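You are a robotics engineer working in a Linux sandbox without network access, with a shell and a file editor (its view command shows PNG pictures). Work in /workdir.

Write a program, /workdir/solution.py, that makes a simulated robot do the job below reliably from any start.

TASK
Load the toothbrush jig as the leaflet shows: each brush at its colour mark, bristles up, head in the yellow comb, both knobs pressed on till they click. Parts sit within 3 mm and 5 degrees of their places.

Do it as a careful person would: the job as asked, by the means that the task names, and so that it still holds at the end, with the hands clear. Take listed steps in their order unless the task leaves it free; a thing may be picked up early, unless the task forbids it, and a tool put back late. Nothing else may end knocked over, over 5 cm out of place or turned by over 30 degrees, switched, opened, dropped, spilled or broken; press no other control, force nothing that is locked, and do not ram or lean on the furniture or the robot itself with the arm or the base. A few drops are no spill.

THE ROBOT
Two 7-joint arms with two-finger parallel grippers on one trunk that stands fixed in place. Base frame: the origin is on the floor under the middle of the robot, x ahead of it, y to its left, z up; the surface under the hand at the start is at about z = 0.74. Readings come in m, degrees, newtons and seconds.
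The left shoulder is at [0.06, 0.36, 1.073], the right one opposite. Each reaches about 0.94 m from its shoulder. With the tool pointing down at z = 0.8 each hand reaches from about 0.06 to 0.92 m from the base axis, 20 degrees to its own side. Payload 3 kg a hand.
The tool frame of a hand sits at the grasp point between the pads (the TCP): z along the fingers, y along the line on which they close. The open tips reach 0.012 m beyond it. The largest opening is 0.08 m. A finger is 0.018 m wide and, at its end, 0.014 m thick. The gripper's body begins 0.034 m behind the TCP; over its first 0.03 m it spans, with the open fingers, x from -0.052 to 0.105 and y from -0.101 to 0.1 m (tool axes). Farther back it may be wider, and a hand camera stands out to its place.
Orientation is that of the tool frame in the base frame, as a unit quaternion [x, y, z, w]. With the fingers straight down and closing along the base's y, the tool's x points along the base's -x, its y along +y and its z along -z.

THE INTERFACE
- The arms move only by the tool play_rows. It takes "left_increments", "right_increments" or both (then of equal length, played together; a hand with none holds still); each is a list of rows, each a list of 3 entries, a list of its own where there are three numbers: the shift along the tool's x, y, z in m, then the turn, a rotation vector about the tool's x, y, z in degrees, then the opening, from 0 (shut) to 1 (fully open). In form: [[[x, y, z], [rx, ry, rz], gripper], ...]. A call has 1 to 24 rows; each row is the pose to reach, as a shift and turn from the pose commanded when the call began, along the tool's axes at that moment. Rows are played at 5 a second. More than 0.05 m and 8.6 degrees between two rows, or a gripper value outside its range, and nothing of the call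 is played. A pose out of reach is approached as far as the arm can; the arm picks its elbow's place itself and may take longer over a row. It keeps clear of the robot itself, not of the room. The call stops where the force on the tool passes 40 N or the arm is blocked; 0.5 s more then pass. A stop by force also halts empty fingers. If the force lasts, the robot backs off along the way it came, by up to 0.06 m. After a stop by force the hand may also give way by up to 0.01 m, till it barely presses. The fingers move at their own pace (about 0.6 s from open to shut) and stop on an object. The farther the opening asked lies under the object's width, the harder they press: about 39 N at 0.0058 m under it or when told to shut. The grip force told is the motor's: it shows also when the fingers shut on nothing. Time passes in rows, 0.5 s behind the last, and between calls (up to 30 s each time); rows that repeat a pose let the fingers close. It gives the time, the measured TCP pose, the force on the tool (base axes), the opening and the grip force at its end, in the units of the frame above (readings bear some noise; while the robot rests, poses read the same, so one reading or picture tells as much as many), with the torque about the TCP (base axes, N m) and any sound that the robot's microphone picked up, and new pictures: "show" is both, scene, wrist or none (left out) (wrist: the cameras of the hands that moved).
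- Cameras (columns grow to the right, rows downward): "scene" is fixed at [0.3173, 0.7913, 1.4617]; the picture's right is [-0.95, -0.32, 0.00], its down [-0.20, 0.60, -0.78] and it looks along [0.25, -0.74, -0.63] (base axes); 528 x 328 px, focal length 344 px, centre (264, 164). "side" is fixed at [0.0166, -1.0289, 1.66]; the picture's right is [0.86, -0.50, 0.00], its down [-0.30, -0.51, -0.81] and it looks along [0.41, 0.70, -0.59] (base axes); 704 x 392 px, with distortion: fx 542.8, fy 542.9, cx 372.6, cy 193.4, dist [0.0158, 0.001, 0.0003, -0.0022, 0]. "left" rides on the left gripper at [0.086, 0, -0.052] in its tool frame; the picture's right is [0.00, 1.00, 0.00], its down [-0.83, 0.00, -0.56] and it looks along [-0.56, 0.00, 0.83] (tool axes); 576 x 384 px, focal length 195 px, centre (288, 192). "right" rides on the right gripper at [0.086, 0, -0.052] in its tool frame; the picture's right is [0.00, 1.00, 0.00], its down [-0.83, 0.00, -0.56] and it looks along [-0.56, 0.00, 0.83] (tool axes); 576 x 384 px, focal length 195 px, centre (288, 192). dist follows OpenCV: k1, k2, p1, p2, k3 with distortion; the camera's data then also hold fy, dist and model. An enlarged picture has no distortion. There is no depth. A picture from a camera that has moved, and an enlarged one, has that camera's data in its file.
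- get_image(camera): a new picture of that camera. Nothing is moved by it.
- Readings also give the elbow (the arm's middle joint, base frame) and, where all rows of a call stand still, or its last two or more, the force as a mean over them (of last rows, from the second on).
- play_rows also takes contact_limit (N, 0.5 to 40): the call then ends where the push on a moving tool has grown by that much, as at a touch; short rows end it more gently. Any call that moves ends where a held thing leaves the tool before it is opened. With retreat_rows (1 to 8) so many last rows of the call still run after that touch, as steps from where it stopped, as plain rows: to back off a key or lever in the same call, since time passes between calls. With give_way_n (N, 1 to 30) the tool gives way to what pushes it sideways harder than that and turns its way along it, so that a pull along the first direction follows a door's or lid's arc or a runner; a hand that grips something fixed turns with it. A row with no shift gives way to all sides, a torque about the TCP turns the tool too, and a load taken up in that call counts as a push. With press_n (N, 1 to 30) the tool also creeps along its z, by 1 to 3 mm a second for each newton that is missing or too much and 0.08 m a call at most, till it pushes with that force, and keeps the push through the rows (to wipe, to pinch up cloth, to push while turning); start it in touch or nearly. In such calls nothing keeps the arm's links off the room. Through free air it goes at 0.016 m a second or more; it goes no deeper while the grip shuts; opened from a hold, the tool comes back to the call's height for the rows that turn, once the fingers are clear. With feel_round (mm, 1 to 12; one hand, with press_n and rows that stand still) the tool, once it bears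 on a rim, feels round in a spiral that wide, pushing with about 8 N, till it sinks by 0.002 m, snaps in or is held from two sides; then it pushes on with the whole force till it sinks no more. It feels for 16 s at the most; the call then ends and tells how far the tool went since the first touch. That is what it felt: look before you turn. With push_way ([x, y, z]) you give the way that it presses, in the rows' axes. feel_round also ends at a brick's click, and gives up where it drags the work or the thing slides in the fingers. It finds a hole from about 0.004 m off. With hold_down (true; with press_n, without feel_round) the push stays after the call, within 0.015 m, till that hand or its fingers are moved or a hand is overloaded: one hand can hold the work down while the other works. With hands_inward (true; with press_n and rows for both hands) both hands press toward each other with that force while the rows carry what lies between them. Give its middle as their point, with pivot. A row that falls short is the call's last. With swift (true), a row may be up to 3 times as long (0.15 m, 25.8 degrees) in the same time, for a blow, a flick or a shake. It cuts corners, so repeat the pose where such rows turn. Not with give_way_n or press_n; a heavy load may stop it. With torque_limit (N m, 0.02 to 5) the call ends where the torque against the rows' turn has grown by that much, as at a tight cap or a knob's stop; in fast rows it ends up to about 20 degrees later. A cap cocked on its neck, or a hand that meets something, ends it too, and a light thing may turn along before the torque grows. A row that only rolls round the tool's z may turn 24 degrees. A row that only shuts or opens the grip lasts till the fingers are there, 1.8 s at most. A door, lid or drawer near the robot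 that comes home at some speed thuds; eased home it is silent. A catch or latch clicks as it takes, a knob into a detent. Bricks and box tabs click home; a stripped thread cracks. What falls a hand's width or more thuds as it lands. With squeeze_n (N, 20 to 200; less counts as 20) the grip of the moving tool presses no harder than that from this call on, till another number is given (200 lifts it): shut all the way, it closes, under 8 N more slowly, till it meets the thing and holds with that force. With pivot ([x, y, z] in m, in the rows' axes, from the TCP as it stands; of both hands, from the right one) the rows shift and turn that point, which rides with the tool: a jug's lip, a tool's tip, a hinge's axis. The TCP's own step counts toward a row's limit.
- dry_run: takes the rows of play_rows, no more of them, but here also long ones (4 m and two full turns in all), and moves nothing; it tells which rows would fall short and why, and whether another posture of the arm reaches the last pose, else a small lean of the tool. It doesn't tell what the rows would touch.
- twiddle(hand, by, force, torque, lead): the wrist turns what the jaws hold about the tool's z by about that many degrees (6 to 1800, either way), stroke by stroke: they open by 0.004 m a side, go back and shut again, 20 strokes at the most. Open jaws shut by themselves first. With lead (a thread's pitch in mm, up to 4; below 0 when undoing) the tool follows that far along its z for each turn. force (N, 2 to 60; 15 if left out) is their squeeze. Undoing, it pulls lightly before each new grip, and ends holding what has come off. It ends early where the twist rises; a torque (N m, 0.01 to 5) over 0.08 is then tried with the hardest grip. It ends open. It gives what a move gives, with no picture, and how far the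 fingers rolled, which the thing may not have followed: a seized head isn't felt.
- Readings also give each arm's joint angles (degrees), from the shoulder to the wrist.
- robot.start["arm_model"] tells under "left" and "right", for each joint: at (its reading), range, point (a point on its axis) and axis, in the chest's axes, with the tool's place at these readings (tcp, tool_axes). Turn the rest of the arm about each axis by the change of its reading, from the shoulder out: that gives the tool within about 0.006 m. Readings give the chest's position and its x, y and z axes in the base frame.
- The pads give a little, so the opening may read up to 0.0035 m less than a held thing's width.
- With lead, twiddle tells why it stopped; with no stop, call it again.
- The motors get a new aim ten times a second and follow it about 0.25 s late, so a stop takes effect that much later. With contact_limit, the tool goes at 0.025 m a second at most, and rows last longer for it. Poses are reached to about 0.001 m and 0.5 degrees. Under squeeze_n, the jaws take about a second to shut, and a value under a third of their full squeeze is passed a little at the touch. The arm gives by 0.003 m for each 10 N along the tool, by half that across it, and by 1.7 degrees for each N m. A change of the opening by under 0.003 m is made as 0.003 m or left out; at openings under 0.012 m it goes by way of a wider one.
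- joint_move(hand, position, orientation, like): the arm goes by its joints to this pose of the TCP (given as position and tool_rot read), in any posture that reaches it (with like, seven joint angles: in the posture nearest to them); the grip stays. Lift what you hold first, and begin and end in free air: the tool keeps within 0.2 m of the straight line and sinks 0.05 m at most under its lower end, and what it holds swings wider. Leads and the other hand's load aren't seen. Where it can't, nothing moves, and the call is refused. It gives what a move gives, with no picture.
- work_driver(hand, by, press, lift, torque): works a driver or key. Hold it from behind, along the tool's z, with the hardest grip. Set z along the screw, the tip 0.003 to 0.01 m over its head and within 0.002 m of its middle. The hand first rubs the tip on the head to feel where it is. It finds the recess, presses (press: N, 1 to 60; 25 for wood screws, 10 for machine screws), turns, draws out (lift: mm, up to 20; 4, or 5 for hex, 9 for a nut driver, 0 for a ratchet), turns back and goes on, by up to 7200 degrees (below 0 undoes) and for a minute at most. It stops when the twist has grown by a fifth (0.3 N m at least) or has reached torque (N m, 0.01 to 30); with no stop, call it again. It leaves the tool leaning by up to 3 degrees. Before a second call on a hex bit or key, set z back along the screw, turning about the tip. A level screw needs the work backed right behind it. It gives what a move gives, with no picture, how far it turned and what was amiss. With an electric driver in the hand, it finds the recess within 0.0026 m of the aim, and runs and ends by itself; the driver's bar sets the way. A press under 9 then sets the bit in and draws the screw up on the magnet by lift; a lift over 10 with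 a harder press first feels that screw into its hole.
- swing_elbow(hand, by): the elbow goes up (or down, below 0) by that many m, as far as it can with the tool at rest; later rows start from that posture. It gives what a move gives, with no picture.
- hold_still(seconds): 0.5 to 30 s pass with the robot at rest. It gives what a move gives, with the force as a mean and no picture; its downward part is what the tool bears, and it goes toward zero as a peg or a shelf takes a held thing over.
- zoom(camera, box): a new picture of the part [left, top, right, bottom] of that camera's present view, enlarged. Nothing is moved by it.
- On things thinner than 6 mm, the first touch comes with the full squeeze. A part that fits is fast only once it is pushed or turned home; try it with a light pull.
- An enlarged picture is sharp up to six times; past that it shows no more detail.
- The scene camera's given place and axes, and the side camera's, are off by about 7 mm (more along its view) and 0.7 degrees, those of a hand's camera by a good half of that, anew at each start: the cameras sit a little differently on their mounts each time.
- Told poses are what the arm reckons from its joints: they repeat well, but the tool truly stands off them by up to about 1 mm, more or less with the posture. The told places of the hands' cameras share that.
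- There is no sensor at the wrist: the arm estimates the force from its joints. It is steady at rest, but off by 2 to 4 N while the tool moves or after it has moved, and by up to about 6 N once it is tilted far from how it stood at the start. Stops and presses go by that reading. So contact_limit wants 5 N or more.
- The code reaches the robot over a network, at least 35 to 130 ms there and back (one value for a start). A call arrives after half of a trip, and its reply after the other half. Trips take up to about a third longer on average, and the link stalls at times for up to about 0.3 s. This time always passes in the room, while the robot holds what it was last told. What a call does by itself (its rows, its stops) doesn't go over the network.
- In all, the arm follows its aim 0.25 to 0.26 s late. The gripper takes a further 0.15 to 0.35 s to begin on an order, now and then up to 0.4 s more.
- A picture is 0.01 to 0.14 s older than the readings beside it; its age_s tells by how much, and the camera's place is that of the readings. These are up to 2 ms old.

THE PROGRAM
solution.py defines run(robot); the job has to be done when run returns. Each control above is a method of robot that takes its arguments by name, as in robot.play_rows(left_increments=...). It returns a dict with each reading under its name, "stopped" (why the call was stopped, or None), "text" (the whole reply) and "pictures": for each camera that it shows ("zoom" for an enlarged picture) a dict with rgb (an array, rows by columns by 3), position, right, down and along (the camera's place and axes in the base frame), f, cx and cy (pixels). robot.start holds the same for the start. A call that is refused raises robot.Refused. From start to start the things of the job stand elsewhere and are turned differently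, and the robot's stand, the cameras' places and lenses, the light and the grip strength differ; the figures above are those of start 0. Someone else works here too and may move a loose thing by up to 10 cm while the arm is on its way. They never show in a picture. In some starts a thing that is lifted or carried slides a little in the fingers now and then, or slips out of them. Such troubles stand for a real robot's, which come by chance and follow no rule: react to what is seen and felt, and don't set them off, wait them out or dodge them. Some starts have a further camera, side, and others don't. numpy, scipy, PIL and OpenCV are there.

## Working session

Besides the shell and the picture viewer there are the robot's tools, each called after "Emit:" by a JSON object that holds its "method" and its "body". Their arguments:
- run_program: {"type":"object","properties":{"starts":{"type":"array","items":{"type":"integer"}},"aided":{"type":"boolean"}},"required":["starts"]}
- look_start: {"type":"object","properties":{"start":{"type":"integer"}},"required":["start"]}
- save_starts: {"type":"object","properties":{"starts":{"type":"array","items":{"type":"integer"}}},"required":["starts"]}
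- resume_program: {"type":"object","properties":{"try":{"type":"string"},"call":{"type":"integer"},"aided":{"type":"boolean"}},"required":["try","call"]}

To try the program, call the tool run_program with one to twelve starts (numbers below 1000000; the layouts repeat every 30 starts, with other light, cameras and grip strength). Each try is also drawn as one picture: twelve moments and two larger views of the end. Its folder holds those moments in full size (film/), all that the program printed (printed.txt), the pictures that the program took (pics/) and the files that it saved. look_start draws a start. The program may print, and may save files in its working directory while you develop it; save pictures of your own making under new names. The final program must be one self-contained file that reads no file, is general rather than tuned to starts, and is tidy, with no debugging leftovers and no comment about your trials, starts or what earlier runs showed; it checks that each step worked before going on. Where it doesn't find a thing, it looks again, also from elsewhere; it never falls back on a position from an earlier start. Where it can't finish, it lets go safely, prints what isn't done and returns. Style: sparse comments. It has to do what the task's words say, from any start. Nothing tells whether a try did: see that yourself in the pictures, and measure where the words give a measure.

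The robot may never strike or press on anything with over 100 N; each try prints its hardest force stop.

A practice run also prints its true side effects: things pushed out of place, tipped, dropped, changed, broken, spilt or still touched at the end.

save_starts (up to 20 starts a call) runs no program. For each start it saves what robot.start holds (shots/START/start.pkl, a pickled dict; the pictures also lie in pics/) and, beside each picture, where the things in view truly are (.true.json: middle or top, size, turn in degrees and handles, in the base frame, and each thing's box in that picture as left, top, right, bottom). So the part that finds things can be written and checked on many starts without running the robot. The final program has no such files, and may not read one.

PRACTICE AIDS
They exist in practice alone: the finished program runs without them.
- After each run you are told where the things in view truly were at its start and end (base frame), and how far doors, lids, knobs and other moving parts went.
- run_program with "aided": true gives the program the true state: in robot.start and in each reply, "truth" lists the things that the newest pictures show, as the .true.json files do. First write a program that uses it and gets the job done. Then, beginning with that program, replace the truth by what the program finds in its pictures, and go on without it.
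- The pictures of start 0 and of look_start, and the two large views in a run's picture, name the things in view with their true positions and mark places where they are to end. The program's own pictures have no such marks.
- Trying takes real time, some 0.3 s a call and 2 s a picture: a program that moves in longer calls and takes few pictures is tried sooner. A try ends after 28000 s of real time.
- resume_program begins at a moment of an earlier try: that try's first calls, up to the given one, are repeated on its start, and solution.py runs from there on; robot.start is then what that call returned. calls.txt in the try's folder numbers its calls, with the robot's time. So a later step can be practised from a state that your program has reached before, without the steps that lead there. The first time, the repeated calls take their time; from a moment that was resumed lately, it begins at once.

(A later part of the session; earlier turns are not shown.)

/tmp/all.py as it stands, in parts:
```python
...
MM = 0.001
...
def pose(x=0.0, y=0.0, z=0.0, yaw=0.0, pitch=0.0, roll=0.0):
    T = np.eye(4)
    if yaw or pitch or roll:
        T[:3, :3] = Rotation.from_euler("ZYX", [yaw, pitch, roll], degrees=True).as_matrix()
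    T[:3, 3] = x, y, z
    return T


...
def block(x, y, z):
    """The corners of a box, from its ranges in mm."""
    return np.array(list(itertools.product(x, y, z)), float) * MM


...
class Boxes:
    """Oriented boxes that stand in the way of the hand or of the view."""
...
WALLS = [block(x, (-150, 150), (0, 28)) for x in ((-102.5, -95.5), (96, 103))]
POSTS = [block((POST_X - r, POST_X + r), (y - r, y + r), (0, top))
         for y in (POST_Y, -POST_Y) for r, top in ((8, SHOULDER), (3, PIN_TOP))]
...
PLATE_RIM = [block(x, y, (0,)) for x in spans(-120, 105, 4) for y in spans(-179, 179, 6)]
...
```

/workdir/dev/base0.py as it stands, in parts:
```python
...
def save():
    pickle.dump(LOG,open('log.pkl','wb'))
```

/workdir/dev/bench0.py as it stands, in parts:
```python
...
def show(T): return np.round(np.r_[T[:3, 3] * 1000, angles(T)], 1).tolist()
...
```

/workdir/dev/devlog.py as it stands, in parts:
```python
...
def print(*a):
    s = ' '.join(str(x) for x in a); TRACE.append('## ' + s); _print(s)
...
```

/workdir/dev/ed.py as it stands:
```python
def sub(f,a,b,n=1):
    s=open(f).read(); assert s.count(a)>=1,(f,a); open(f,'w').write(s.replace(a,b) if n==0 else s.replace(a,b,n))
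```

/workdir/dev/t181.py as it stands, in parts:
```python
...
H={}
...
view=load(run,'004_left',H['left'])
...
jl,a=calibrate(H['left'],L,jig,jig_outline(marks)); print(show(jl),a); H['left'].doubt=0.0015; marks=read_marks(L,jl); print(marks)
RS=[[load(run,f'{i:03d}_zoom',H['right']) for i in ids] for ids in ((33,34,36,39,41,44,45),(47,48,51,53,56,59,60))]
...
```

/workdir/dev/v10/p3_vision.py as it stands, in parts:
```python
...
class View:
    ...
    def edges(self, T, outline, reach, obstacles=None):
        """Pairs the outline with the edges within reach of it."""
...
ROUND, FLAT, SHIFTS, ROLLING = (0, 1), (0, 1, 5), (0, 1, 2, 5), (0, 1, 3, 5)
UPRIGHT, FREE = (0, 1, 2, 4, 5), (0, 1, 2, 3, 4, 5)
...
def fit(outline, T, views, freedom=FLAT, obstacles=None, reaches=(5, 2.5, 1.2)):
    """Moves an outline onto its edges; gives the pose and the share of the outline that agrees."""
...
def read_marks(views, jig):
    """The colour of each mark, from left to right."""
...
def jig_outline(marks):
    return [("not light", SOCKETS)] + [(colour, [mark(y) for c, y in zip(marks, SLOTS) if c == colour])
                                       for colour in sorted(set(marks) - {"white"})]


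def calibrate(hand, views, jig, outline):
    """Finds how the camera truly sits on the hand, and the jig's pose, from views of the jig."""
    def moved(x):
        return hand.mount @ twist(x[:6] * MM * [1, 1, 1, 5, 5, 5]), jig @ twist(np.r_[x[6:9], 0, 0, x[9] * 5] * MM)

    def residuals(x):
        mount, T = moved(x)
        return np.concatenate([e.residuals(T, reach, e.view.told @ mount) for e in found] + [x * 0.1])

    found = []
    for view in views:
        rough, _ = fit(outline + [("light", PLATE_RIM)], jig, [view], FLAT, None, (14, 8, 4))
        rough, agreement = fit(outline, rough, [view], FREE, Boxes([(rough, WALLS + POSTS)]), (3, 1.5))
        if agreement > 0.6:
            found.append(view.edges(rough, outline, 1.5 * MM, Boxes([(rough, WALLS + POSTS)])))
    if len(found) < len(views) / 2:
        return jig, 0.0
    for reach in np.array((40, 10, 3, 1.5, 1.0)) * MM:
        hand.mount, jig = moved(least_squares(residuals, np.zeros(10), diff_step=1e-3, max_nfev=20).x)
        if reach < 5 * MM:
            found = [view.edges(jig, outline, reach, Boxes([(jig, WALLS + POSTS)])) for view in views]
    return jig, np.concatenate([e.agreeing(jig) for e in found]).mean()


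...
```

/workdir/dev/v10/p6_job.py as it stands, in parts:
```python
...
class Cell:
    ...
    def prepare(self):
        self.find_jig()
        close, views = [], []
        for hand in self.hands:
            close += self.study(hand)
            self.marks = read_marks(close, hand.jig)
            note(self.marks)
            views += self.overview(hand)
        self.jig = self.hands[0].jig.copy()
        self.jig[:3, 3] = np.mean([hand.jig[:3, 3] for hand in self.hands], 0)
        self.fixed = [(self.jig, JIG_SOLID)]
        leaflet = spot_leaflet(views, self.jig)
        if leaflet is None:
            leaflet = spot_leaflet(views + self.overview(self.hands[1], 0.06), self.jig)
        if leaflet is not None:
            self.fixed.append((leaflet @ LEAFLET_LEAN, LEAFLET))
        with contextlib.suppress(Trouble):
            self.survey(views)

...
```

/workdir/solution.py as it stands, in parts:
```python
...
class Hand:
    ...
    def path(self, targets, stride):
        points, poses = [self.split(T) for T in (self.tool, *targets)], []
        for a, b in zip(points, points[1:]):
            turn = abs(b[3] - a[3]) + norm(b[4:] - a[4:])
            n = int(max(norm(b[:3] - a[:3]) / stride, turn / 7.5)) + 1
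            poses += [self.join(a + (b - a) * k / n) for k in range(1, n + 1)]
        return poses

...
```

```bash
cd /workdir/dev; python3 - <<'E'
from ed import sub
sub('p3_vision.py','''        rough, _ = fit(outline + [("light", PLATE_RIM)], jig, [view], FLAT, None, (14, 8, 4))
        rough, agreement = fit(outline, rough, [view], FREE, Boxes([(rough, WALLS + POSTS)]), (3, 1.5))
        if agreement > 0.6:
            found.append(view.edges(rough, outline, 1.5 * MM, Boxes([(rough, WALLS + POSTS)])))
''','''        for shift in sorted(block((0, -11, 11), (0, -11, 11), (0,)), key=norm):
            rough, _ = fit(outline + [("light", PLATE_RIM)], jig @ pose(*shift), [view], FLAT, None, (14, 8, 4))
            rough, agreement = fit(outline, rough, [view], FREE, Boxes([(rough, WALLS + POSTS)]), (3, 1.5))
            if agreement > 0.6:
                found.append(view.edges(rough, outline, 1.5 * MM, Boxes([(rough, WALLS + POSTS)])))
                break
''')
sub('p6_job.py','''            self.marks = read_marks(close, hand.jig)
''','''            self.jig, self.marks = hand.jig, read_marks(close, hand.jig)
''')
E
cat > t181b.py <<'E'
from t181 import *
outline=jig_outline(marks)
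for name,views in (('right',RS[0]),('left',L)):
  for d in ((0,0),(0,11),(0,-11),(12,12),(-12,12),(12,-12),(-12,-12),(0,18),(18,0),(-18,0),(0,-18)):
    h=H[name]; h.mount=np.eye(4); h.doubt=0.007; t=time.time()
    j,a=calibrate(h,views,jl@pose(d[0]*MM,d[1]*MM,yaw=-0.6),outline); print(name,d,show(j)[:4],round(a,3),show(h.mount)[:3],round(time.time()-t,1))
E
python3 t181b.py | tail -22
```

```text
right (0, 0) [684.0, 149.0, 749.0, 0.1] 1.0 [2.8, 1.5, 8.4] 0.8
right (0, 11) [684.0, 149.0, 749.0, 0.1] 1.0 [2.8, 1.5, 8.4] 0.5
right (0, -11) [684.0, 149.0, 749.0, 0.1] 1.0 [2.8, 1.5, 8.4] 0.4
right (12, 12) [684.0, 149.0, 749.0, 0.1] 1.0 [2.8, 1.5, 8.4] 1.0
right (-12, 12) [684.0, 149.0, 749.0, 0.1] 1.0 [2.8, 1.5, 8.4] 0.7
right (12, -12) [684.0, 149.0, 749.0, 0.1] 1.0 [2.8, 1.5, 8.4] 0.8
right (-12, -12) [684.0, 149.0, 749.0, 0.1] 1.0 [2.8, 1.5, 8.4] 0.6
right (0, 18) [684.0, 149.0, 749.0, 0.1] 1.0 [2.8, 1.5, 8.4] 0.6
right (18, 0) [684.0, 149.0, 749.0, 0.1] 1.0 [2.8, 1.5, 8.4] 1.3
right (-18, 0) [684.0, 149.0, 749.0, 0.1] 1.0 [2.8, 1.5, 8.4] 0.9
right (0, -18) [684.0, 149.0, 749.0, 0.1] 1.0 [2.8, 1.5, 8.4] 0.5
left (0, 0) [682.3, 150.1, 749.1, -0.0] 0.981 [-2.8, -5.3, 7.7] 0.4
left (0, 11) [682.3, 150.1, 749.1, -0.0] 0.981 [-2.8, -5.3, 7.7] 0.5
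left (0, -11) [682.3, 150.1, 749.1, -0.0] 0.981 [-2.8, -5.3, 7.7] 0.5
left (12, 12) [682.3, 150.1, 749.1, -0.0] 0.981 [-2.8, -5.3, 7.7] 0.8
left (-12, 12) [682.3, 150.1, 749.1, -0.0] 0.981 [-2.8, -5.3, 7.7] 0.7
left (12, -12) [682.3, 150.1, 749.1, -0.0] 0.981 [-2.8, -5.3, 7.7] 1.0
left (-12, -12) [682.3, 150.1, 749.1, -0.0] 0.981 [-2.8, -5.3, 7.7] 0.7
left (0, 18) [682.3, 150.1, 749.1, -0.0] 0.981 [-2.9, -5.3, 7.7] 0.7
left (18, 0) [682.3, 150.1, 749.1, -0.0] 0.981 [-2.8, -5.3, 7.7] 1.1
left (-18, 0) [682.3, 150.1, 749.1, -0.0] 0.981 [-2.8, -5.3, 7.7] 1.2
left (0, -18) [682.3, 150.1, 749.1, -0.0] 0.981 [-2.8, -5.3, 7.7] 0.7
```

```bash
cd /workdir/dev; python3 final.py; cp ../solution.py clean_v11.py; mkdir -p v11; cp p[0-9]*.py v11/
```

```text
never read: ['_', '__init__', 'run']
1846 lines; long: []
['open']
```

Emit:
{"method": "run_program", "body": {"starts": [188,189,190,191,192,193,194,195,196,197,198,199]}}

```text
start 188: the program ran to its end; ended at 636 s after 408 calls; force stops 0; side effects: none; picture: runs/068_start188/film.png
truly, at the start (base frame, m): handle comb middle [0.428, 0.045, 0.753], turned 121.0 degrees; neck comb middle [0.815, 0.032, 0.753], turned 85.0 degrees; sample toothbrush middle [0.489, 0.376, 0.749], turned 64.0 degrees; sample toothbrush middle [0.6, -0.218, 0.749], turned 2.0 degrees; sample toothbrush middle [0.66, 0.407, 0.749], turned 97.0 degrees; sample toothbrush middle [0.484, -0.359, 0.749], turned 120.0 degrees; sample toothbrush middle [0.833, 0.371, 0.749], turned -86.0 degrees; sample toothbrush middle [0.736, -0.359, 0.749], turned 107.0 degrees; sample toothbrush middle [0.598, 0.369, 0.749], turned 98.0 degrees; sample toothbrush middle [0.938, -0.301, 0.749], turned -17.0 degrees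; sample toothbrush middle [0.613, -0.376, 0.749], turned 121.0 degrees; sample toothbrush middle [0.747, 0.332, 0.749], turned -92.0 degrees; keeper bar middle [0.876, 0.076, 0.745], turned -89.0 degrees; push knob middle [0.552, 0.146, 0.749], turned -61.0 degrees; push knob middle [0.548, -0.069, 0.749], turned 83.0 degrees
truly, at the end (base frame, m): handle comb middle [0.635, 0.051, 0.763], turned 90.0 degrees; neck comb middle [0.732, 0.05, 0.763], turned 90.0 degrees; sample toothbrush middle [0.683, 0.181, 0.775], turned -1.0 degrees; sample toothbrush middle [0.683, 0.152, 0.775], turned 0.0 degrees; sample toothbrush middle [0.684, 0.123, 0.775], turned -1.0 degrees; sample toothbrush middle [0.684, 0.036, 0.775], turned -1.0 degrees; sample toothbrush middle [0.683, 0.094, 0.775], turned 0.0 degrees; sample toothbrush middle [0.684, 0.007, 0.775], turned -1.0 degrees; sample toothbrush middle [0.685, 0.065, 0.775], turned 0.0 degrees; sample toothbrush middle [0.684, -0.022, 0.775], turned 0.0 degrees; sample toothbrush middle [0.683, -0.08, 0.775], turned 0.0 degrees; sample toothbrush middle [0.683, -0.051, 0.775], turned 0.0 degrees; keeper bar middle [0.69, 0.051, 0.784], turned -90.0 degrees; push knob middle [0.689, 0.216, 0.799], turned -64.0 degrees; push knob middle [0.689, -0.116, 0.799], turned 82.0 degrees
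The jig is loaded.

start 189: the program ran to its end; ended at 703 s after 440 calls; force stops 0; side effects: none; picture: runs/068_start189/film.png
truly, at the start (base frame, m): handle comb middle [0.436, 0.018, 0.753], turned 47.0 degrees; neck comb middle [0.811, 0.016, 0.753], turned -91.0 degrees; sample toothbrush middle [0.402, 0.358, 0.749], turned 145.0 degrees; sample toothbrush middle [0.355, -0.272, 0.749], turned -119.0 degrees; sample toothbrush middle [0.659, 0.461, 0.749], turned -82.0 degrees; sample toothbrush middle [0.553, -0.315, 0.749], turned 84.0 degrees; sample toothbrush middle [0.941, 0.334, 0.749], turned 151.0 degrees; sample toothbrush middle [0.732, -0.307, 0.749], turned 85.0 degrees; sample toothbrush middle [0.582, 0.359, 0.749], turned 92.0 degrees; sample toothbrush middle [0.839, -0.311, 0.749], turned -79.0 degrees; sample toothbrush middle [0.688, -0.301, 0.749], turned 87.0 degrees; sample toothbrush middle [0.803, 0.303, 0.749], turned -89.0 degrees; keeper bar middle [0.879, 0.084, 0.745], turned -92.0 degrees; push knob middle [0.513, 0.257, 0.749], turned -173.0 degrees; push knob middle [0.545, -0.149, 0.749], turned -142.0 degrees
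truly, at the end (base frame, m): handle comb middle [0.635, 0.05, 0.763], turned 90.0 degrees; neck comb middle [0.732, 0.051, 0.763], turned -90.0 degrees; sample toothbrush middle [0.683, 0.181, 0.775], turned 0.0 degrees; sample toothbrush middle [0.683, 0.152, 0.775], turned 0.0 degrees; sample toothbrush middle [0.683, 0.123, 0.775], turned 0.0 degrees; sample toothbrush middle [0.683, 0.036, 0.775], turned 0.0 degrees; sample toothbrush middle [0.684, 0.007, 0.775], turned 0.0 degrees; sample toothbrush middle [0.683, 0.065, 0.775], turned 0.0 degrees; sample toothbrush middle [0.684, 0.094, 0.775], turned 0.0 degrees; sample toothbrush middle [0.684, -0.022, 0.775], turned 0.0 degrees; sample toothbrush middle [0.683, -0.08, 0.775], turned 0.0 degrees; sample toothbrush middle [0.683, -0.051, 0.775], turned 0.0 degrees; keeper bar middle [0.689, 0.049, 0.784], turned -90.0 degrees; push knob middle [0.689, 0.216, 0.799], turned -172.0 degrees; push knob middle [0.689, -0.116, 0.799], turned -142.0 degrees
The jig is loaded.

start 190: the program ran to its end; ended at 842 s after 495 calls; force stops 0; side effects: none; picture: runs/068_start190/film.png
truly, at the start (base frame, m): handle comb middle [0.539, -0.007, 0.753], turned -84.0 degrees; neck comb middle [0.814, -0.086, 0.753], turned -97.0 degrees; sample toothbrush middle [0.502, 0.304, 0.749], turned -88.0 degrees; sample toothbrush middle [0.484, -0.272, 0.749], turned 124.0 degrees; sample toothbrush middle [0.651, 0.286, 0.749], turned -92.0 degrees; sample toothbrush middle [0.574, -0.499, 0.749], turned 94.0 degrees; sample toothbrush middle [0.847, 0.275, 0.749], turned 52.0 degrees; sample toothbrush middle [0.734, -0.441, 0.749], turned -101.0 degrees; sample toothbrush middle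 [0.575, 0.296, 0.749], turned 68.0 degrees; sample toothbrush middle [0.8, -0.359, 0.749], turned -89.0 degrees; sample toothbrush middle [0.644, -0.381, 0.749], turned -91.0 degrees; sample toothbrush middle [0.742, 0.307, 0.749], turned 87.0 degrees; keeper bar middle [0.881, -0.081, 0.745], turned -93.0 degrees; push knob middle [0.451, 0.015, 0.749], turned 96.0 degrees; push knob middle [0.577, -0.251, 0.749], turned -50.0 degrees
truly, at the end (base frame, m): handle comb middle [0.635, -0.05, 0.763], turned -90.0 degrees; neck comb middle [0.732, -0.049, 0.763], turned -90.0 degrees; sample toothbrush middle [0.683, 0.082, 0.775], turned 0.0 degrees; sample toothbrush middle [0.683, 0.053, 0.775], turned 0.0 degrees; sample toothbrush middle [0.683, 0.023, 0.775], turned 0.0 degrees; sample toothbrush middle [0.683, -0.093, 0.775], turned 0.0 degrees; sample toothbrush middle [0.684, -0.035, 0.775], turned 0.0 degrees; sample toothbrush middle [0.684, -0.064, 0.775], turned 0.0 degrees; sample toothbrush middle [0.683, -0.006, 0.775], turned 0.0 degrees; sample toothbrush middle [0.683, -0.122, 0.775], turned 0.0 degrees; sample toothbrush middle [0.685, -0.18, 0.775], turned 1.0 degrees; sample toothbrush middle [0.684, -0.151, 0.775], turned 0.0 degrees; keeper bar middle [0.689, -0.05, 0.784], turned -90.0 degrees; push knob middle [0.689, 0.116, 0.799], turned 96.0 degrees; push knob middle [0.689, -0.216, 0.799], turned -52.0 degrees
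Looking again: the red bar slipped out of the fingers.
The jig is loaded.

start 191: the program ran to its end; ended at 757 s after 431 calls; force stops 0; side effects: none; picture: runs/068_start191/film.png
truly, at the start (base frame, m): handle comb middle [0.527, -0.006, 0.753], turned -94.0 degrees; neck comb middle [0.814, -0.004, 0.753], turned -90.0 degrees; sample toothbrush middle [0.311, 0.261, 0.749], turned -87.0 degrees; sample toothbrush middle [0.442, -0.215, 0.749], turned 172.0 degrees; sample toothbrush middle [0.668, 0.37, 0.749], turned 101.0 degrees; sample toothbrush middle [0.578, -0.354, 0.749], turned 109.0 degrees; sample toothbrush middle [0.813, 0.293, 0.749], turned -92.0 degrees; sample toothbrush middle [0.752, -0.311, 0.749], turned 78.0 degrees; sample toothbrush middle [0.412, 0.225, 0.749], turned 110.0 degrees; sample toothbrush middle [0.837, -0.32, 0.749], turned -68.0 degrees; sample toothbrush middle [0.663, -0.295, 0.749], turned -83.0 degrees; sample toothbrush middle [0.735, 0.306, 0.749], turned -79.0 degrees; keeper bar middle [0.88, 0.145, 0.745], turned 94.0 degrees; push knob middle [0.36, 0.083, 0.749], turned 129.0 degrees; push knob middle [0.432, -0.146, 0.749], turned -174.0 degrees
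truly, at the end (base frame, m): handle comb middle [0.635, 0.001, 0.763], turned -90.0 degrees; neck comb middle [0.732, 0.001, 0.763], turned -90.0 degrees; sample toothbrush middle [0.683, 0.131, 0.775], turned 0.0 degrees; sample toothbrush middle [0.684, 0.102, 0.775], turned 0.0 degrees; sample toothbrush middle [0.684, 0.073, 0.775], turned 0.0 degrees; sample toothbrush middle [0.683, -0.042, 0.775], turned 0.0 degrees; sample toothbrush middle [0.683, 0.044, 0.775], turned 0.0 degrees; sample toothbrush middle [0.683, -0.013, 0.775], turned 0.0 degrees; sample toothbrush middle [0.684, 0.016, 0.775], turned 0.0 degrees; sample toothbrush middle [0.683, -0.071, 0.775], turned 0.0 degrees; sample toothbrush middle [0.684, -0.129, 0.775], turned 0.0 degrees; sample toothbrush middle [0.683, -0.1, 0.775], turned 0.0 degrees; keeper bar middle [0.689, 0.001, 0.784], turned 90.0 degrees; push knob middle [0.689, 0.166, 0.799], turned 129.0 degrees; push knob middle [0.689, -0.166, 0.799], turned -174.0 degrees
The jig is loaded.

start 192: the program ran to its end; ended at 738 s after 447 calls; force stops 0; side effects: none; picture: runs/068_start192/film.png
truly, at the start (base frame, m): handle comb middle [0.401, 0.083, 0.753], turned 78.0 degrees; neck comb middle [0.811, 0.018, 0.753], turned -90.0 degrees; sample toothbrush middle [0.382, 0.375, 0.749], turned 168.0 degrees; sample toothbrush middle [0.469, -0.178, 0.749], turned 170.0 degrees; sample toothbrush middle [0.666, 0.345, 0.749], turned 85.0 degrees; sample toothbrush middle [0.596, -0.256, 0.749], turned 86.0 degrees; sample toothbrush middle [0.804, 0.391, 0.749], turned -75.0 degrees; sample toothbrush middle [0.753, -0.229, 0.749], turned 87.0 degrees; sample toothbrush middle [0.544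, 0.325, 0.749], turned -97.0 degrees; sample toothbrush middle [0.84, -0.326, 0.749], turned 113.0 degrees; sample toothbrush middle [0.674, -0.246, 0.749], turned 107.0 degrees; sample toothbrush middle [0.731, 0.425, 0.749], turned -95.0 degrees; keeper bar middle [0.873, 0.165, 0.745], turned -93.0 degrees; push knob middle [0.501, 0.127, 0.749], turned -67.0 degrees; push knob middle [0.545, -0.06, 0.749], turned 59.0 degrees
truly, at the end (base frame, m): handle comb middle [0.635, 0.05, 0.763], turned 90.0 degrees; neck comb middle [0.732, 0.051, 0.763], turned -90.0 degrees; sample toothbrush middle [0.683, 0.181, 0.775], turned 0.0 degrees; sample toothbrush middle [0.683, 0.152, 0.775], turned 0.0 degrees; sample toothbrush middle [0.685, 0.123, 0.775], turned 0.0 degrees; sample toothbrush middle [0.684, 0.007, 0.775], turned 0.0 degrees; sample toothbrush middle [0.684, 0.094, 0.775], turned 0.0 degrees; sample toothbrush middle [0.684, 0.036, 0.775], turned 0.0 degrees; sample toothbrush middle [0.684, 0.065, 0.775], turned 0.0 degrees; sample toothbrush middle [0.683, -0.022, 0.775], turned 0.0 degrees; sample toothbrush middle [0.683, -0.08, 0.775], turned 0.0 degrees; sample toothbrush middle [0.683, -0.051, 0.775], turned 0.0 degrees; keeper bar middle [0.689, 0.049, 0.784], turned -90.0 degrees; push knob middle [0.689, 0.216, 0.799], turned -67.0 degrees; push knob middle [0.689, -0.116, 0.799], turned 59.0 degrees
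Looking again: the yellow comb is not where it was.
The jig is loaded.

start 193: the program ran to its end; ended at 734 s after 452 calls; force stops 0; side effects: none; picture: runs/068_start193/film.png
truly, at the start (base frame, m): handle comb middle [0.5, -0.018, 0.753], turned -69.0 degrees; neck comb middle [0.824, -0.02, 0.753], turned -90.0 degrees; sample toothbrush middle [0.497, 0.269, 0.749], turned -129.0 degrees; sample toothbrush middle [0.421, -0.31, 0.749], turned -81.0 degrees; sample toothbrush middle [0.675, 0.374, 0.749], turned 91.0 degrees; sample toothbrush middle [0.539, -0.276, 0.749], turned -78.0 degrees; sample toothbrush middle [0.884, 0.273, 0.749], turned -24.0 degrees; sample toothbrush middle [0.761, -0.279, 0.749], turned 85.0 degrees; sample toothbrush middle [0.598, 0.328, 0.749], turned 81.0 degrees; sample toothbrush middle [0.856, -0.344, 0.749], turned 107.0 degrees; sample toothbrush middle [0.66, -0.297, 0.749], turned -64.0 degrees; sample toothbrush middle [0.754, 0.453, 0.749], turned -118.0 degrees; keeper bar middle [0.871, 0.035, 0.745], turned -91.0 degrees; push knob middle [0.399, 0.082, 0.749], turned 2.0 degrees; push knob middle [0.399, -0.102, 0.749], turned 55.0 degrees
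truly, at the end (base frame, m): handle comb middle [0.635, 0.05, 0.763], turned -90.0 degrees; neck comb middle [0.732, 0.05, 0.763], turned -90.0 degrees; sample toothbrush middle [0.683, 0.181, 0.775], turned 0.0 degrees; sample toothbrush middle [0.683, 0.152, 0.775], turned 0.0 degrees; sample toothbrush middle [0.683, 0.123, 0.775], turned 0.0 degrees; sample toothbrush middle [0.683, 0.036, 0.775], turned 0.0 degrees; sample toothbrush middle [0.683, 0.065, 0.775], turned 0.0 degrees; sample toothbrush middle [0.685, 0.007, 0.775], turned 0.0 degrees; sample toothbrush middle [0.684, 0.094, 0.775], turned 0.0 degrees; sample toothbrush middle [0.684, -0.022, 0.775], turned 0.0 degrees; sample toothbrush middle [0.683, -0.08, 0.775], turned 0.0 degrees; sample toothbrush middle [0.684, -0.051, 0.775], turned 0.0 degrees; keeper bar middle [0.689, 0.05, 0.784], turned -90.0 degrees; push knob middle [0.689, 0.216, 0.799], turned 2.0 degrees; push knob middle [0.689, -0.116, 0.799], turned 55.0 degrees
The jig is loaded.

start 194: the program ran to its end; ended at 836 s after 473 calls; force stops 0; side effects: none; picture: runs/068_start194/film.png
truly, at the start (base frame, m): handle comb middle [0.448, 0.162, 0.753], turned -74.0 degrees; neck comb middle [0.826, 0.166, 0.753], turned 90.0 degrees; sample toothbrush middle [0.417, 0.462, 0.749], turned -55.0 degrees; sample toothbrush middle [0.403, -0.253, 0.749], turned 138.0 degrees; sample toothbrush middle [0.683, 0.548, 0.749], turned 88.0 degrees; sample toothbrush middle [0.545, -0.207, 0.749], turned 86.0 degrees; sample toothbrush middle [0.866, 0.519, 0.749], turned 142.0 degrees; sample toothbrush middle [0.755, -0.176, 0.749], turned 90.0 degrees; sample toothbrush middle [0.565,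 0.46, 0.749], turned -47.0 degrees; sample toothbrush middle [0.845, -0.261, 0.749], turned -86.0 degrees; sample toothbrush middle [0.669, -0.215, 0.749], turned -95.0 degrees; sample toothbrush middle [0.733, 0.434, 0.749], turned -89.0 degrees; keeper bar middle [0.864, 0.182, 0.745], turned -90.0 degrees; push knob middle [0.524, 0.256, 0.749], turned 101.0 degrees; push knob middle [0.506, -0.042, 0.749], turned 89.0 degrees
truly, at the end (base frame, m): handle comb middle [0.635, 0.151, 0.763], turned -90.0 degrees; neck comb middle [0.732, 0.151, 0.763], turned 90.0 degrees; sample toothbrush middle [0.683, 0.282, 0.775], turned 0.0 degrees; sample toothbrush middle [0.684, 0.253, 0.775], turned 0.0 degrees; sample toothbrush middle [0.683, 0.224, 0.775], turned 0.0 degrees; sample toothbrush middle [0.683, 0.108, 0.775], turned 0.0 degrees; sample toothbrush middle [0.685, 0.195, 0.775], turned 0.0 degrees; sample toothbrush middle [0.684, 0.137, 0.775], turned 0.0 degrees; sample toothbrush middle [0.683, 0.166, 0.775], turned 0.0 degrees; sample toothbrush middle [0.684, 0.079, 0.775], turned 0.0 degrees; sample toothbrush middle [0.684, 0.02, 0.775], turned 0.0 degrees; sample toothbrush middle [0.683, 0.05, 0.775], turned 0.0 degrees; keeper bar middle [0.689, 0.15, 0.784], turned -90.0 degrees; push knob middle [0.689, 0.316, 0.799], turned 101.0 degrees; push knob middle [0.689, -0.016, 0.799], turned 88.0 degrees
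Looking again: the white brush is not where it was.
The jig is loaded.

start 195: the program ran to its end; ended at 726 s after 454 calls; force stops 0; side effects: none; picture: runs/068_start195/film.png
truly, at the start (base frame, m): handle comb middle [0.443, 0.042, 0.753], turned 133.0 degrees; neck comb middle [0.8, -0.055, 0.753], turned -88.0 degrees; sample toothbrush middle [0.405, 0.338, 0.749], turned -160.0 degrees; sample toothbrush middle [0.549, -0.219, 0.749], turned -92.0 degrees; sample toothbrush middle [0.659, 0.357, 0.749], turned 92.0 degrees; sample toothbrush middle [0.609, -0.242, 0.749], turned 86.0 degrees; sample toothbrush middle [0.817, 0.342, 0.749], turned -101.0 degrees; sample toothbrush middle [0.745, -0.301, 0.749], turned 96.0 degrees; sample toothbrush middle [0.544, 0.417, 0.749], turned 95.0 degrees; sample toothbrush middle [0.924, -0.227, 0.749], turned -42.0 degrees; sample toothbrush middle [0.681, -0.27, 0.749], turned -77.0 degrees; sample toothbrush middle [0.724, 0.349, 0.749], turned 87.0 degrees; keeper bar middle [0.868, 0.051, 0.745], turned -89.0 degrees; push knob middle [0.417, 0.216, 0.749], turned 62.0 degrees; push knob middle [0.464, -0.206, 0.749], turned 127.0 degrees
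truly, at the end (base frame, m): handle comb middle [0.635, 0.051, 0.763], turned 90.0 degrees; neck comb middle [0.732, 0.05, 0.763], turned -90.0 degrees; sample toothbrush middle [0.684, 0.181, 0.775], turned 0.0 degrees; sample toothbrush middle [0.683, 0.152, 0.775], turned 0.0 degrees; sample toothbrush middle [0.684, 0.123, 0.775], turned 0.0 degrees; sample toothbrush middle [0.684, 0.036, 0.775], turned 0.0 degrees; sample toothbrush middle [0.684, 0.065, 0.775], turned 0.0 degrees; sample toothbrush middle [0.683, 0.007, 0.775], turned 0.0 degrees; sample toothbrush middle [0.684, 0.094, 0.775], turned 0.0 degrees; sample toothbrush middle [0.684, -0.022, 0.775], turned 0.0 degrees; sample toothbrush middle [0.684, -0.08, 0.775], turned 0.0 degrees; sample toothbrush middle [0.684, -0.051, 0.775], turned 0.0 degrees; keeper bar middle [0.69, 0.05, 0.784], turned -90.0 degrees; push knob middle [0.689, 0.216, 0.799], turned 62.0 degrees; push knob middle [0.689, -0.116, 0.799], turned 126.0 degrees
The jig is loaded.

start 196: the program ran to its end; ended at 722 s after 445 calls; force stops 0; side effects: none; picture: runs/068_start196/film.png
truly, at the start (base frame, m): handle comb middle [0.433, -0.001, 0.753], turned 134.0 degrees; neck comb middle [0.823, -0.016, 0.753], turned -93.0 degrees; sample toothbrush middle [0.489, 0.281, 0.749], turned -91.0 degrees; sample toothbrush middle [0.374, -0.352, 0.749], turned -19.0 degrees; sample toothbrush middle [0.668, 0.292, 0.749], turned 97.0 degrees; sample toothbrush middle [0.518, -0.365, 0.749], turned 79.0 degrees; sample toothbrush middle [0.834, 0.282, 0.749], turned -116.0 degrees; sample toothbrush middle [0.721, -0.488, 0.749], turned -89.0 degrees; sample toothbrush middle [0.54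, 0.282, 0.749], turned 78.0 degrees; sample toothbrush middle [0.786, -0.324, 0.749], turned -103.0 degrees; sample toothbrush middle [0.606, -0.434, 0.749], turned 100.0 degrees; sample toothbrush middle [0.75, 0.245, 0.749], turned -82.0 degrees; keeper bar middle [0.877, -0.05, 0.745], turned -90.0 degrees; push knob middle [0.586, 0.151, 0.749], turned 55.0 degrees; push knob middle [0.458, -0.213, 0.749], turned 106.0 degrees
truly, at the end (base frame, m): handle comb middle [0.635, -0.049, 0.763], turned 90.0 degrees; neck comb middle [0.732, -0.049, 0.763], turned 90.0 degrees; sample toothbrush middle [0.683, 0.082, 0.775], turned 0.0 degrees; sample toothbrush middle [0.683, 0.053, 0.775], turned 0.0 degrees; sample toothbrush middle [0.683, 0.023, 0.775], turned 0.0 degrees; sample toothbrush middle [0.683, -0.064, 0.775], turned 0.0 degrees; sample toothbrush middle [0.683, -0.034, 0.775], turned 0.0 degrees; sample toothbrush middle [0.683, -0.093, 0.775], turned 0.0 degrees; sample toothbrush middle [0.683, -0.005, 0.775], turned 0.0 degrees; sample toothbrush middle [0.683, -0.121, 0.775], turned 0.0 degrees; sample toothbrush middle [0.683, -0.18, 0.775], turned 0.0 degrees; sample toothbrush middle [0.683, -0.15, 0.775], turned 0.0 degrees; keeper bar middle [0.689, -0.05, 0.784], turned -90.0 degrees; push knob middle [0.689, 0.116, 0.799], turned 55.0 degrees; push knob middle [0.689, -0.216, 0.799], turned 97.0 degrees
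The jig is loaded.

start 197: the program ran to its end; ended at 742 s after 438 calls; force stops 0; side effects: none; picture: runs/068_start197/film.png
truly, at the start (base frame, m): handle comb middle [0.498, -0.014, 0.753], turned 79.0 degrees; neck comb middle [0.824, 0.005, 0.753], turned -89.0 degrees; sample toothbrush middle [0.47, 0.395, 0.749], turned 108.0 degrees; sample toothbrush middle [0.412, -0.326, 0.749], turned 145.0 degrees; sample toothbrush middle [0.686, 0.403, 0.749], turned 94.0 degrees; sample toothbrush middle [0.613, -0.382, 0.749], turned 93.0 degrees; sample toothbrush middle [0.816, 0.383, 0.749], turned -90.0 degrees; sample toothbrush middle [0.737, -0.267, 0.749], turned 95.0 degrees; sample toothbrush middle [0.603, 0.34, 0.749], turned -68.0 degrees; sample toothbrush middle [0.859, -0.367, 0.749], turned -78.0 degrees; sample toothbrush middle [0.663, -0.295, 0.749], turned -84.0 degrees; sample toothbrush middle [0.758, 0.383, 0.749], turned -97.0 degrees; keeper bar middle [0.869, 0.048, 0.745], turned -91.0 degrees; push knob middle [0.449, 0.174, 0.749], turned 153.0 degrees; push knob middle [0.396, -0.127, 0.749], turned -119.0 degrees
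truly, at the end (base frame, m): handle comb middle [0.635, 0.051, 0.763], turned 90.0 degrees; neck comb middle [0.732, 0.051, 0.763], turned -90.0 degrees; sample toothbrush middle [0.683, 0.181, 0.775], turned 0.0 degrees; sample toothbrush middle [0.683, 0.152, 0.775], turned 0.0 degrees; sample toothbrush middle [0.683, 0.123, 0.775], turned 0.0 degrees; sample toothbrush middle [0.683, 0.007, 0.775], turned 0.0 degrees; sample toothbrush middle [0.683, 0.094, 0.775], turned 0.0 degrees; sample toothbrush middle [0.683, 0.036, 0.775], turned 0.0 degrees; sample toothbrush middle [0.684, 0.065, 0.775], turned 0.0 degrees; sample toothbrush middle [0.683, -0.022, 0.775], turned 0.0 degrees; sample toothbrush middle [0.684, -0.08, 0.775], turned 0.0 degrees; sample toothbrush middle [0.683, -0.051, 0.775], turned 0.0 degrees; keeper bar middle [0.689, 0.05, 0.784], turned -90.0 degrees; push knob middle [0.689, 0.216, 0.799], turned 153.0 degrees; push knob middle [0.689, -0.116, 0.799], turned -119.0 degrees
The jig is loaded.

start 198: the program ran to its end; ended at 714 s after 434 calls; force stops 0; side effects: none; picture: runs/068_start198/film.png
truly, at the start (base frame, m): handle comb middle [0.436, -0.014, 0.753], turned -78.0 degrees; neck comb middle [0.877, -0.013, 0.753], turned -87.0 degrees; sample toothbrush middle [0.48, 0.241, 0.749], turned 146.0 degrees; sample toothbrush middle [0.382, -0.375, 0.749], turned -37.0 degrees; sample toothbrush middle [0.673, 0.37, 0.749], turned -85.0 degrees; sample toothbrush middle [0.502, -0.384, 0.749], turned 90.0 degrees; sample toothbrush middle [0.892, 0.251, 0.749], turned 36.0 degrees; sample toothbrush middle [0.734, -0.335, 0.749], turned 87.0 degrees; sample toothbrush middle [0.622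, 0.25, 0.749], turned 90.0 degrees; sample toothbrush middle [0.831, -0.378, 0.749], turned -60.0 degrees; sample toothbrush middle [0.662, -0.377, 0.749], turned -95.0 degrees; sample toothbrush middle [0.776, 0.313, 0.749], turned -98.0 degrees; keeper bar middle [0.799, -0.078, 0.745], turned -90.0 degrees; push knob middle [0.552, 0.084, 0.749], turned 28.0 degrees; push knob middle [0.637, -0.254, 0.749], turned -2.0 degrees
truly, at the end (base frame, m): handle comb middle [0.635, -0.049, 0.763], turned -90.0 degrees; neck comb middle [0.732, -0.049, 0.763], turned -90.0 degrees; sample toothbrush middle [0.683, 0.082, 0.775], turned 0.0 degrees; sample toothbrush middle [0.684, 0.053, 0.775], turned 0.0 degrees; sample toothbrush middle [0.683, 0.023, 0.775], turned 0.0 degrees; sample toothbrush middle [0.684, -0.092, 0.775], turned 0.0 degrees; sample toothbrush middle [0.683, -0.006, 0.775], turned 0.0 degrees; sample toothbrush middle [0.684, -0.063, 0.775], turned 0.0 degrees; sample toothbrush middle [0.684, -0.034, 0.775], turned 0.0 degrees; sample toothbrush middle [0.684, -0.122, 0.775], turned 0.0 degrees; sample toothbrush middle [0.684, -0.179, 0.775], turned 0.0 degrees; sample toothbrush middle [0.683, -0.151, 0.775], turned 0.0 degrees; keeper bar middle [0.689, -0.05, 0.784], turned -90.0 degrees; push knob middle [0.689, 0.116, 0.799], turned 27.0 degrees; push knob middle [0.689, -0.216, 0.799], turned -2.0 degrees
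The jig is loaded.

start 199: the program ran to its end; ended at 821 s after 502 calls; force stops 0; side effects: none; picture: runs/068_start199/film.png
truly, at the start (base frame, m): handle comb middle [0.471, 0.014, 0.753], turned -70.0 degrees; neck comb middle [0.816, -0.024, 0.753], turned -92.0 degrees; sample toothbrush middle [0.456, 0.357, 0.749], turned -118.0 degrees; sample toothbrush middle [0.334, -0.32, 0.749], turned 66.0 degrees; sample toothbrush middle [0.646, 0.31, 0.749], turned 91.0 degrees; sample toothbrush middle [0.5, -0.339, 0.749], turned 88.0 degrees; sample toothbrush middle [0.886, 0.3, 0.749], turned 47.0 degrees; sample toothbrush middle [0.721, -0.387, 0.749], turned 92.0 degrees; sample toothbrush middle [0.596, 0.259, 0.749], turned 93.0 degrees; sample toothbrush middle [0.809, -0.379, 0.749], turned -56.0 degrees; sample toothbrush middle [0.66, -0.467, 0.749], turned -102.0 degrees; sample toothbrush middle [0.762, 0.279, 0.749], turned 75.0 degrees; keeper bar middle [0.869, -0.067, 0.745], turned -89.0 degrees; push knob middle [0.538, 0.225, 0.749], turned 138.0 degrees; push knob middle [0.573, -0.249, 0.749], turned 160.0 degrees
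truly, at the end (base frame, m): handle comb middle [0.635, -0.049, 0.763], turned -90.0 degrees; neck comb middle [0.732, -0.049, 0.763], turned 90.0 degrees; sample toothbrush middle [0.683, 0.081, 0.775], turned 0.0 degrees; sample toothbrush middle [0.683, 0.052, 0.775], turned 0.0 degrees; sample toothbrush middle [0.683, 0.023, 0.775], turned 0.0 degrees; sample toothbrush middle [0.684, -0.064, 0.775], turned 0.0 degrees; sample toothbrush middle [0.685, -0.006, 0.775], turned 0.0 degrees; sample toothbrush middle [0.684, -0.093, 0.775], turned 0.0 degrees; sample toothbrush middle [0.684, -0.035, 0.775], turned 0.0 degrees; sample toothbrush middle [0.684, -0.122, 0.775], turned 0.0 degrees; sample toothbrush middle [0.683, -0.18, 0.775], turned 0.0 degrees; sample toothbrush middle [0.684, -0.151, 0.775], turned 0.0 degrees; keeper bar middle [0.69, -0.049, 0.784], turned -90.0 degrees; push knob middle [0.689, 0.116, 0.799], turned 137.0 degrees; push knob middle [0.689, -0.216, 0.799], turned 160.0 degrees
Looking again: the brass knob is not where it was.
The jig is loaded.
```

```bash
cd /workdir && cmp solution.py dev/clean_v11.py && echo same && ls runs | tail -20 && ls runs/068_start188 2>/dev/null | head; wc -l solution.py
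```

```text
same
066_start182
066_start183
066_start184
066_start185
066_start186
066_start187
066_start204
067_start181
068_start188
068_start189
068_start190
068_start191
068_start192
068_start193
068_start194
068_start195
068_start196
068_start197
068_start198
068_start199
calls.txt
film
film.png
pics
printed.txt
solution.py
1845 solution.py
```

```bash
cd /workdir && python3 - <<'E'
import glob,os
from PIL import Image, ImageDraw
ims=[]
for d in sorted(glob.glob('runs/068_start*')):
    ps=sorted(p for p in glob.glob(d+'/pics/*.png') if 'zoom' not in p)
    print(d,[os.path.basename(p) for p in ps[-4:]])
    p=ps[-2]
    im=Image.open(p).convert('RGB').resize((576,384))
    ImageDraw.Draw(im).text((5,5),d[-8:]+' '+os.path.basename(p),fill=(255,0,0))
    ims.append(im)
M=Image.new('RGB',(576*3,384*4))
for i,im in enumerate(ims): M.paste(im,((i%3)*576,(i//3)*384))
M.save('dev/m068.png')
E
grep -n "open(\|imwrite\|\.save(\|truth\|pickle" solution.py; grep -n "#" solution.py | head -60
```

```text
runs/068_start188 ['411_left.png', '413_left.png', '436_right.png', '438_right.png']
runs/068_start189 ['447_left.png', '449_left.png', '471_right.png', '473_right.png']
runs/068_start190 ['505_left.png', '507_left.png', '529_right.png', '531_right.png']
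runs/068_start191 ['437_left.png', '439_left.png', '462_right.png', '464_right.png']
runs/068_start192 ['452_left.png', '454_left.png', '476_right.png', '478_right.png']
runs/068_start193 ['460_left.png', '462_left.png', '483_right.png', '486_right.png']
runs/068_start194 ['481_left.png', '483_left.png', '505_right.png', '507_right.png']
runs/068_start195 ['459_left.png', '461_left.png', '484_right.png', '486_right.png']
runs/068_start196 ['451_left.png', '453_left.png', '476_right.png', '478_right.png']
runs/068_start197 ['445_left.png', '447_left.png', '470_right.png', '472_right.png']
runs/068_start198 ['439_left.png', '441_left.png', '464_right.png', '466_right.png']
runs/068_start199 ['510_left.png', '512_left.png', '536_right.png', '538_right.png']
30:# ---------------------------------------------------------------- geometry
117:# ---------------------------------------------------------------- shapes
118:# Sizes are given in mm, as are the places on the jig.
119:# An outline is a list of (shade, convex pieces); the shade is what sets it off in a picture.
228:                block((62, 94), (-6.5, 6.5), (0, 14))]  # it yields a little
261:# ---------------------------------------------------------------- vision
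405:# What a fit may change: the shifts along x, y, z (0 to 2) and the turns about them (3 to 5).
746:# ---------------------------------------------------------------- hands
917:        # A picture's axes are told more finely than the tool's.
923:# ---------------------------------------------------------------- planning
1170:            continue  # it would tip over
1188:# ---------------------------------------------------------------- the job
1191:SPREAD = 3.1 * MM  # the least by which the fingers open
1192:SAG = 28 * MM  # room for a carried part to slide or swing in the fingers
1208:        self.doubts = []  # places where something unseen was felt
1209:        self.duds = []  # places that were looked at in vain
1210:        self.snags = collections.deque(maxlen=3)  # tool poses at which a grasp has failed
1211:        self.unsure = []  # seated brushes that may have been knocked
1245:    # Moving about
1280:    # Looking
1528:    # Handling
```

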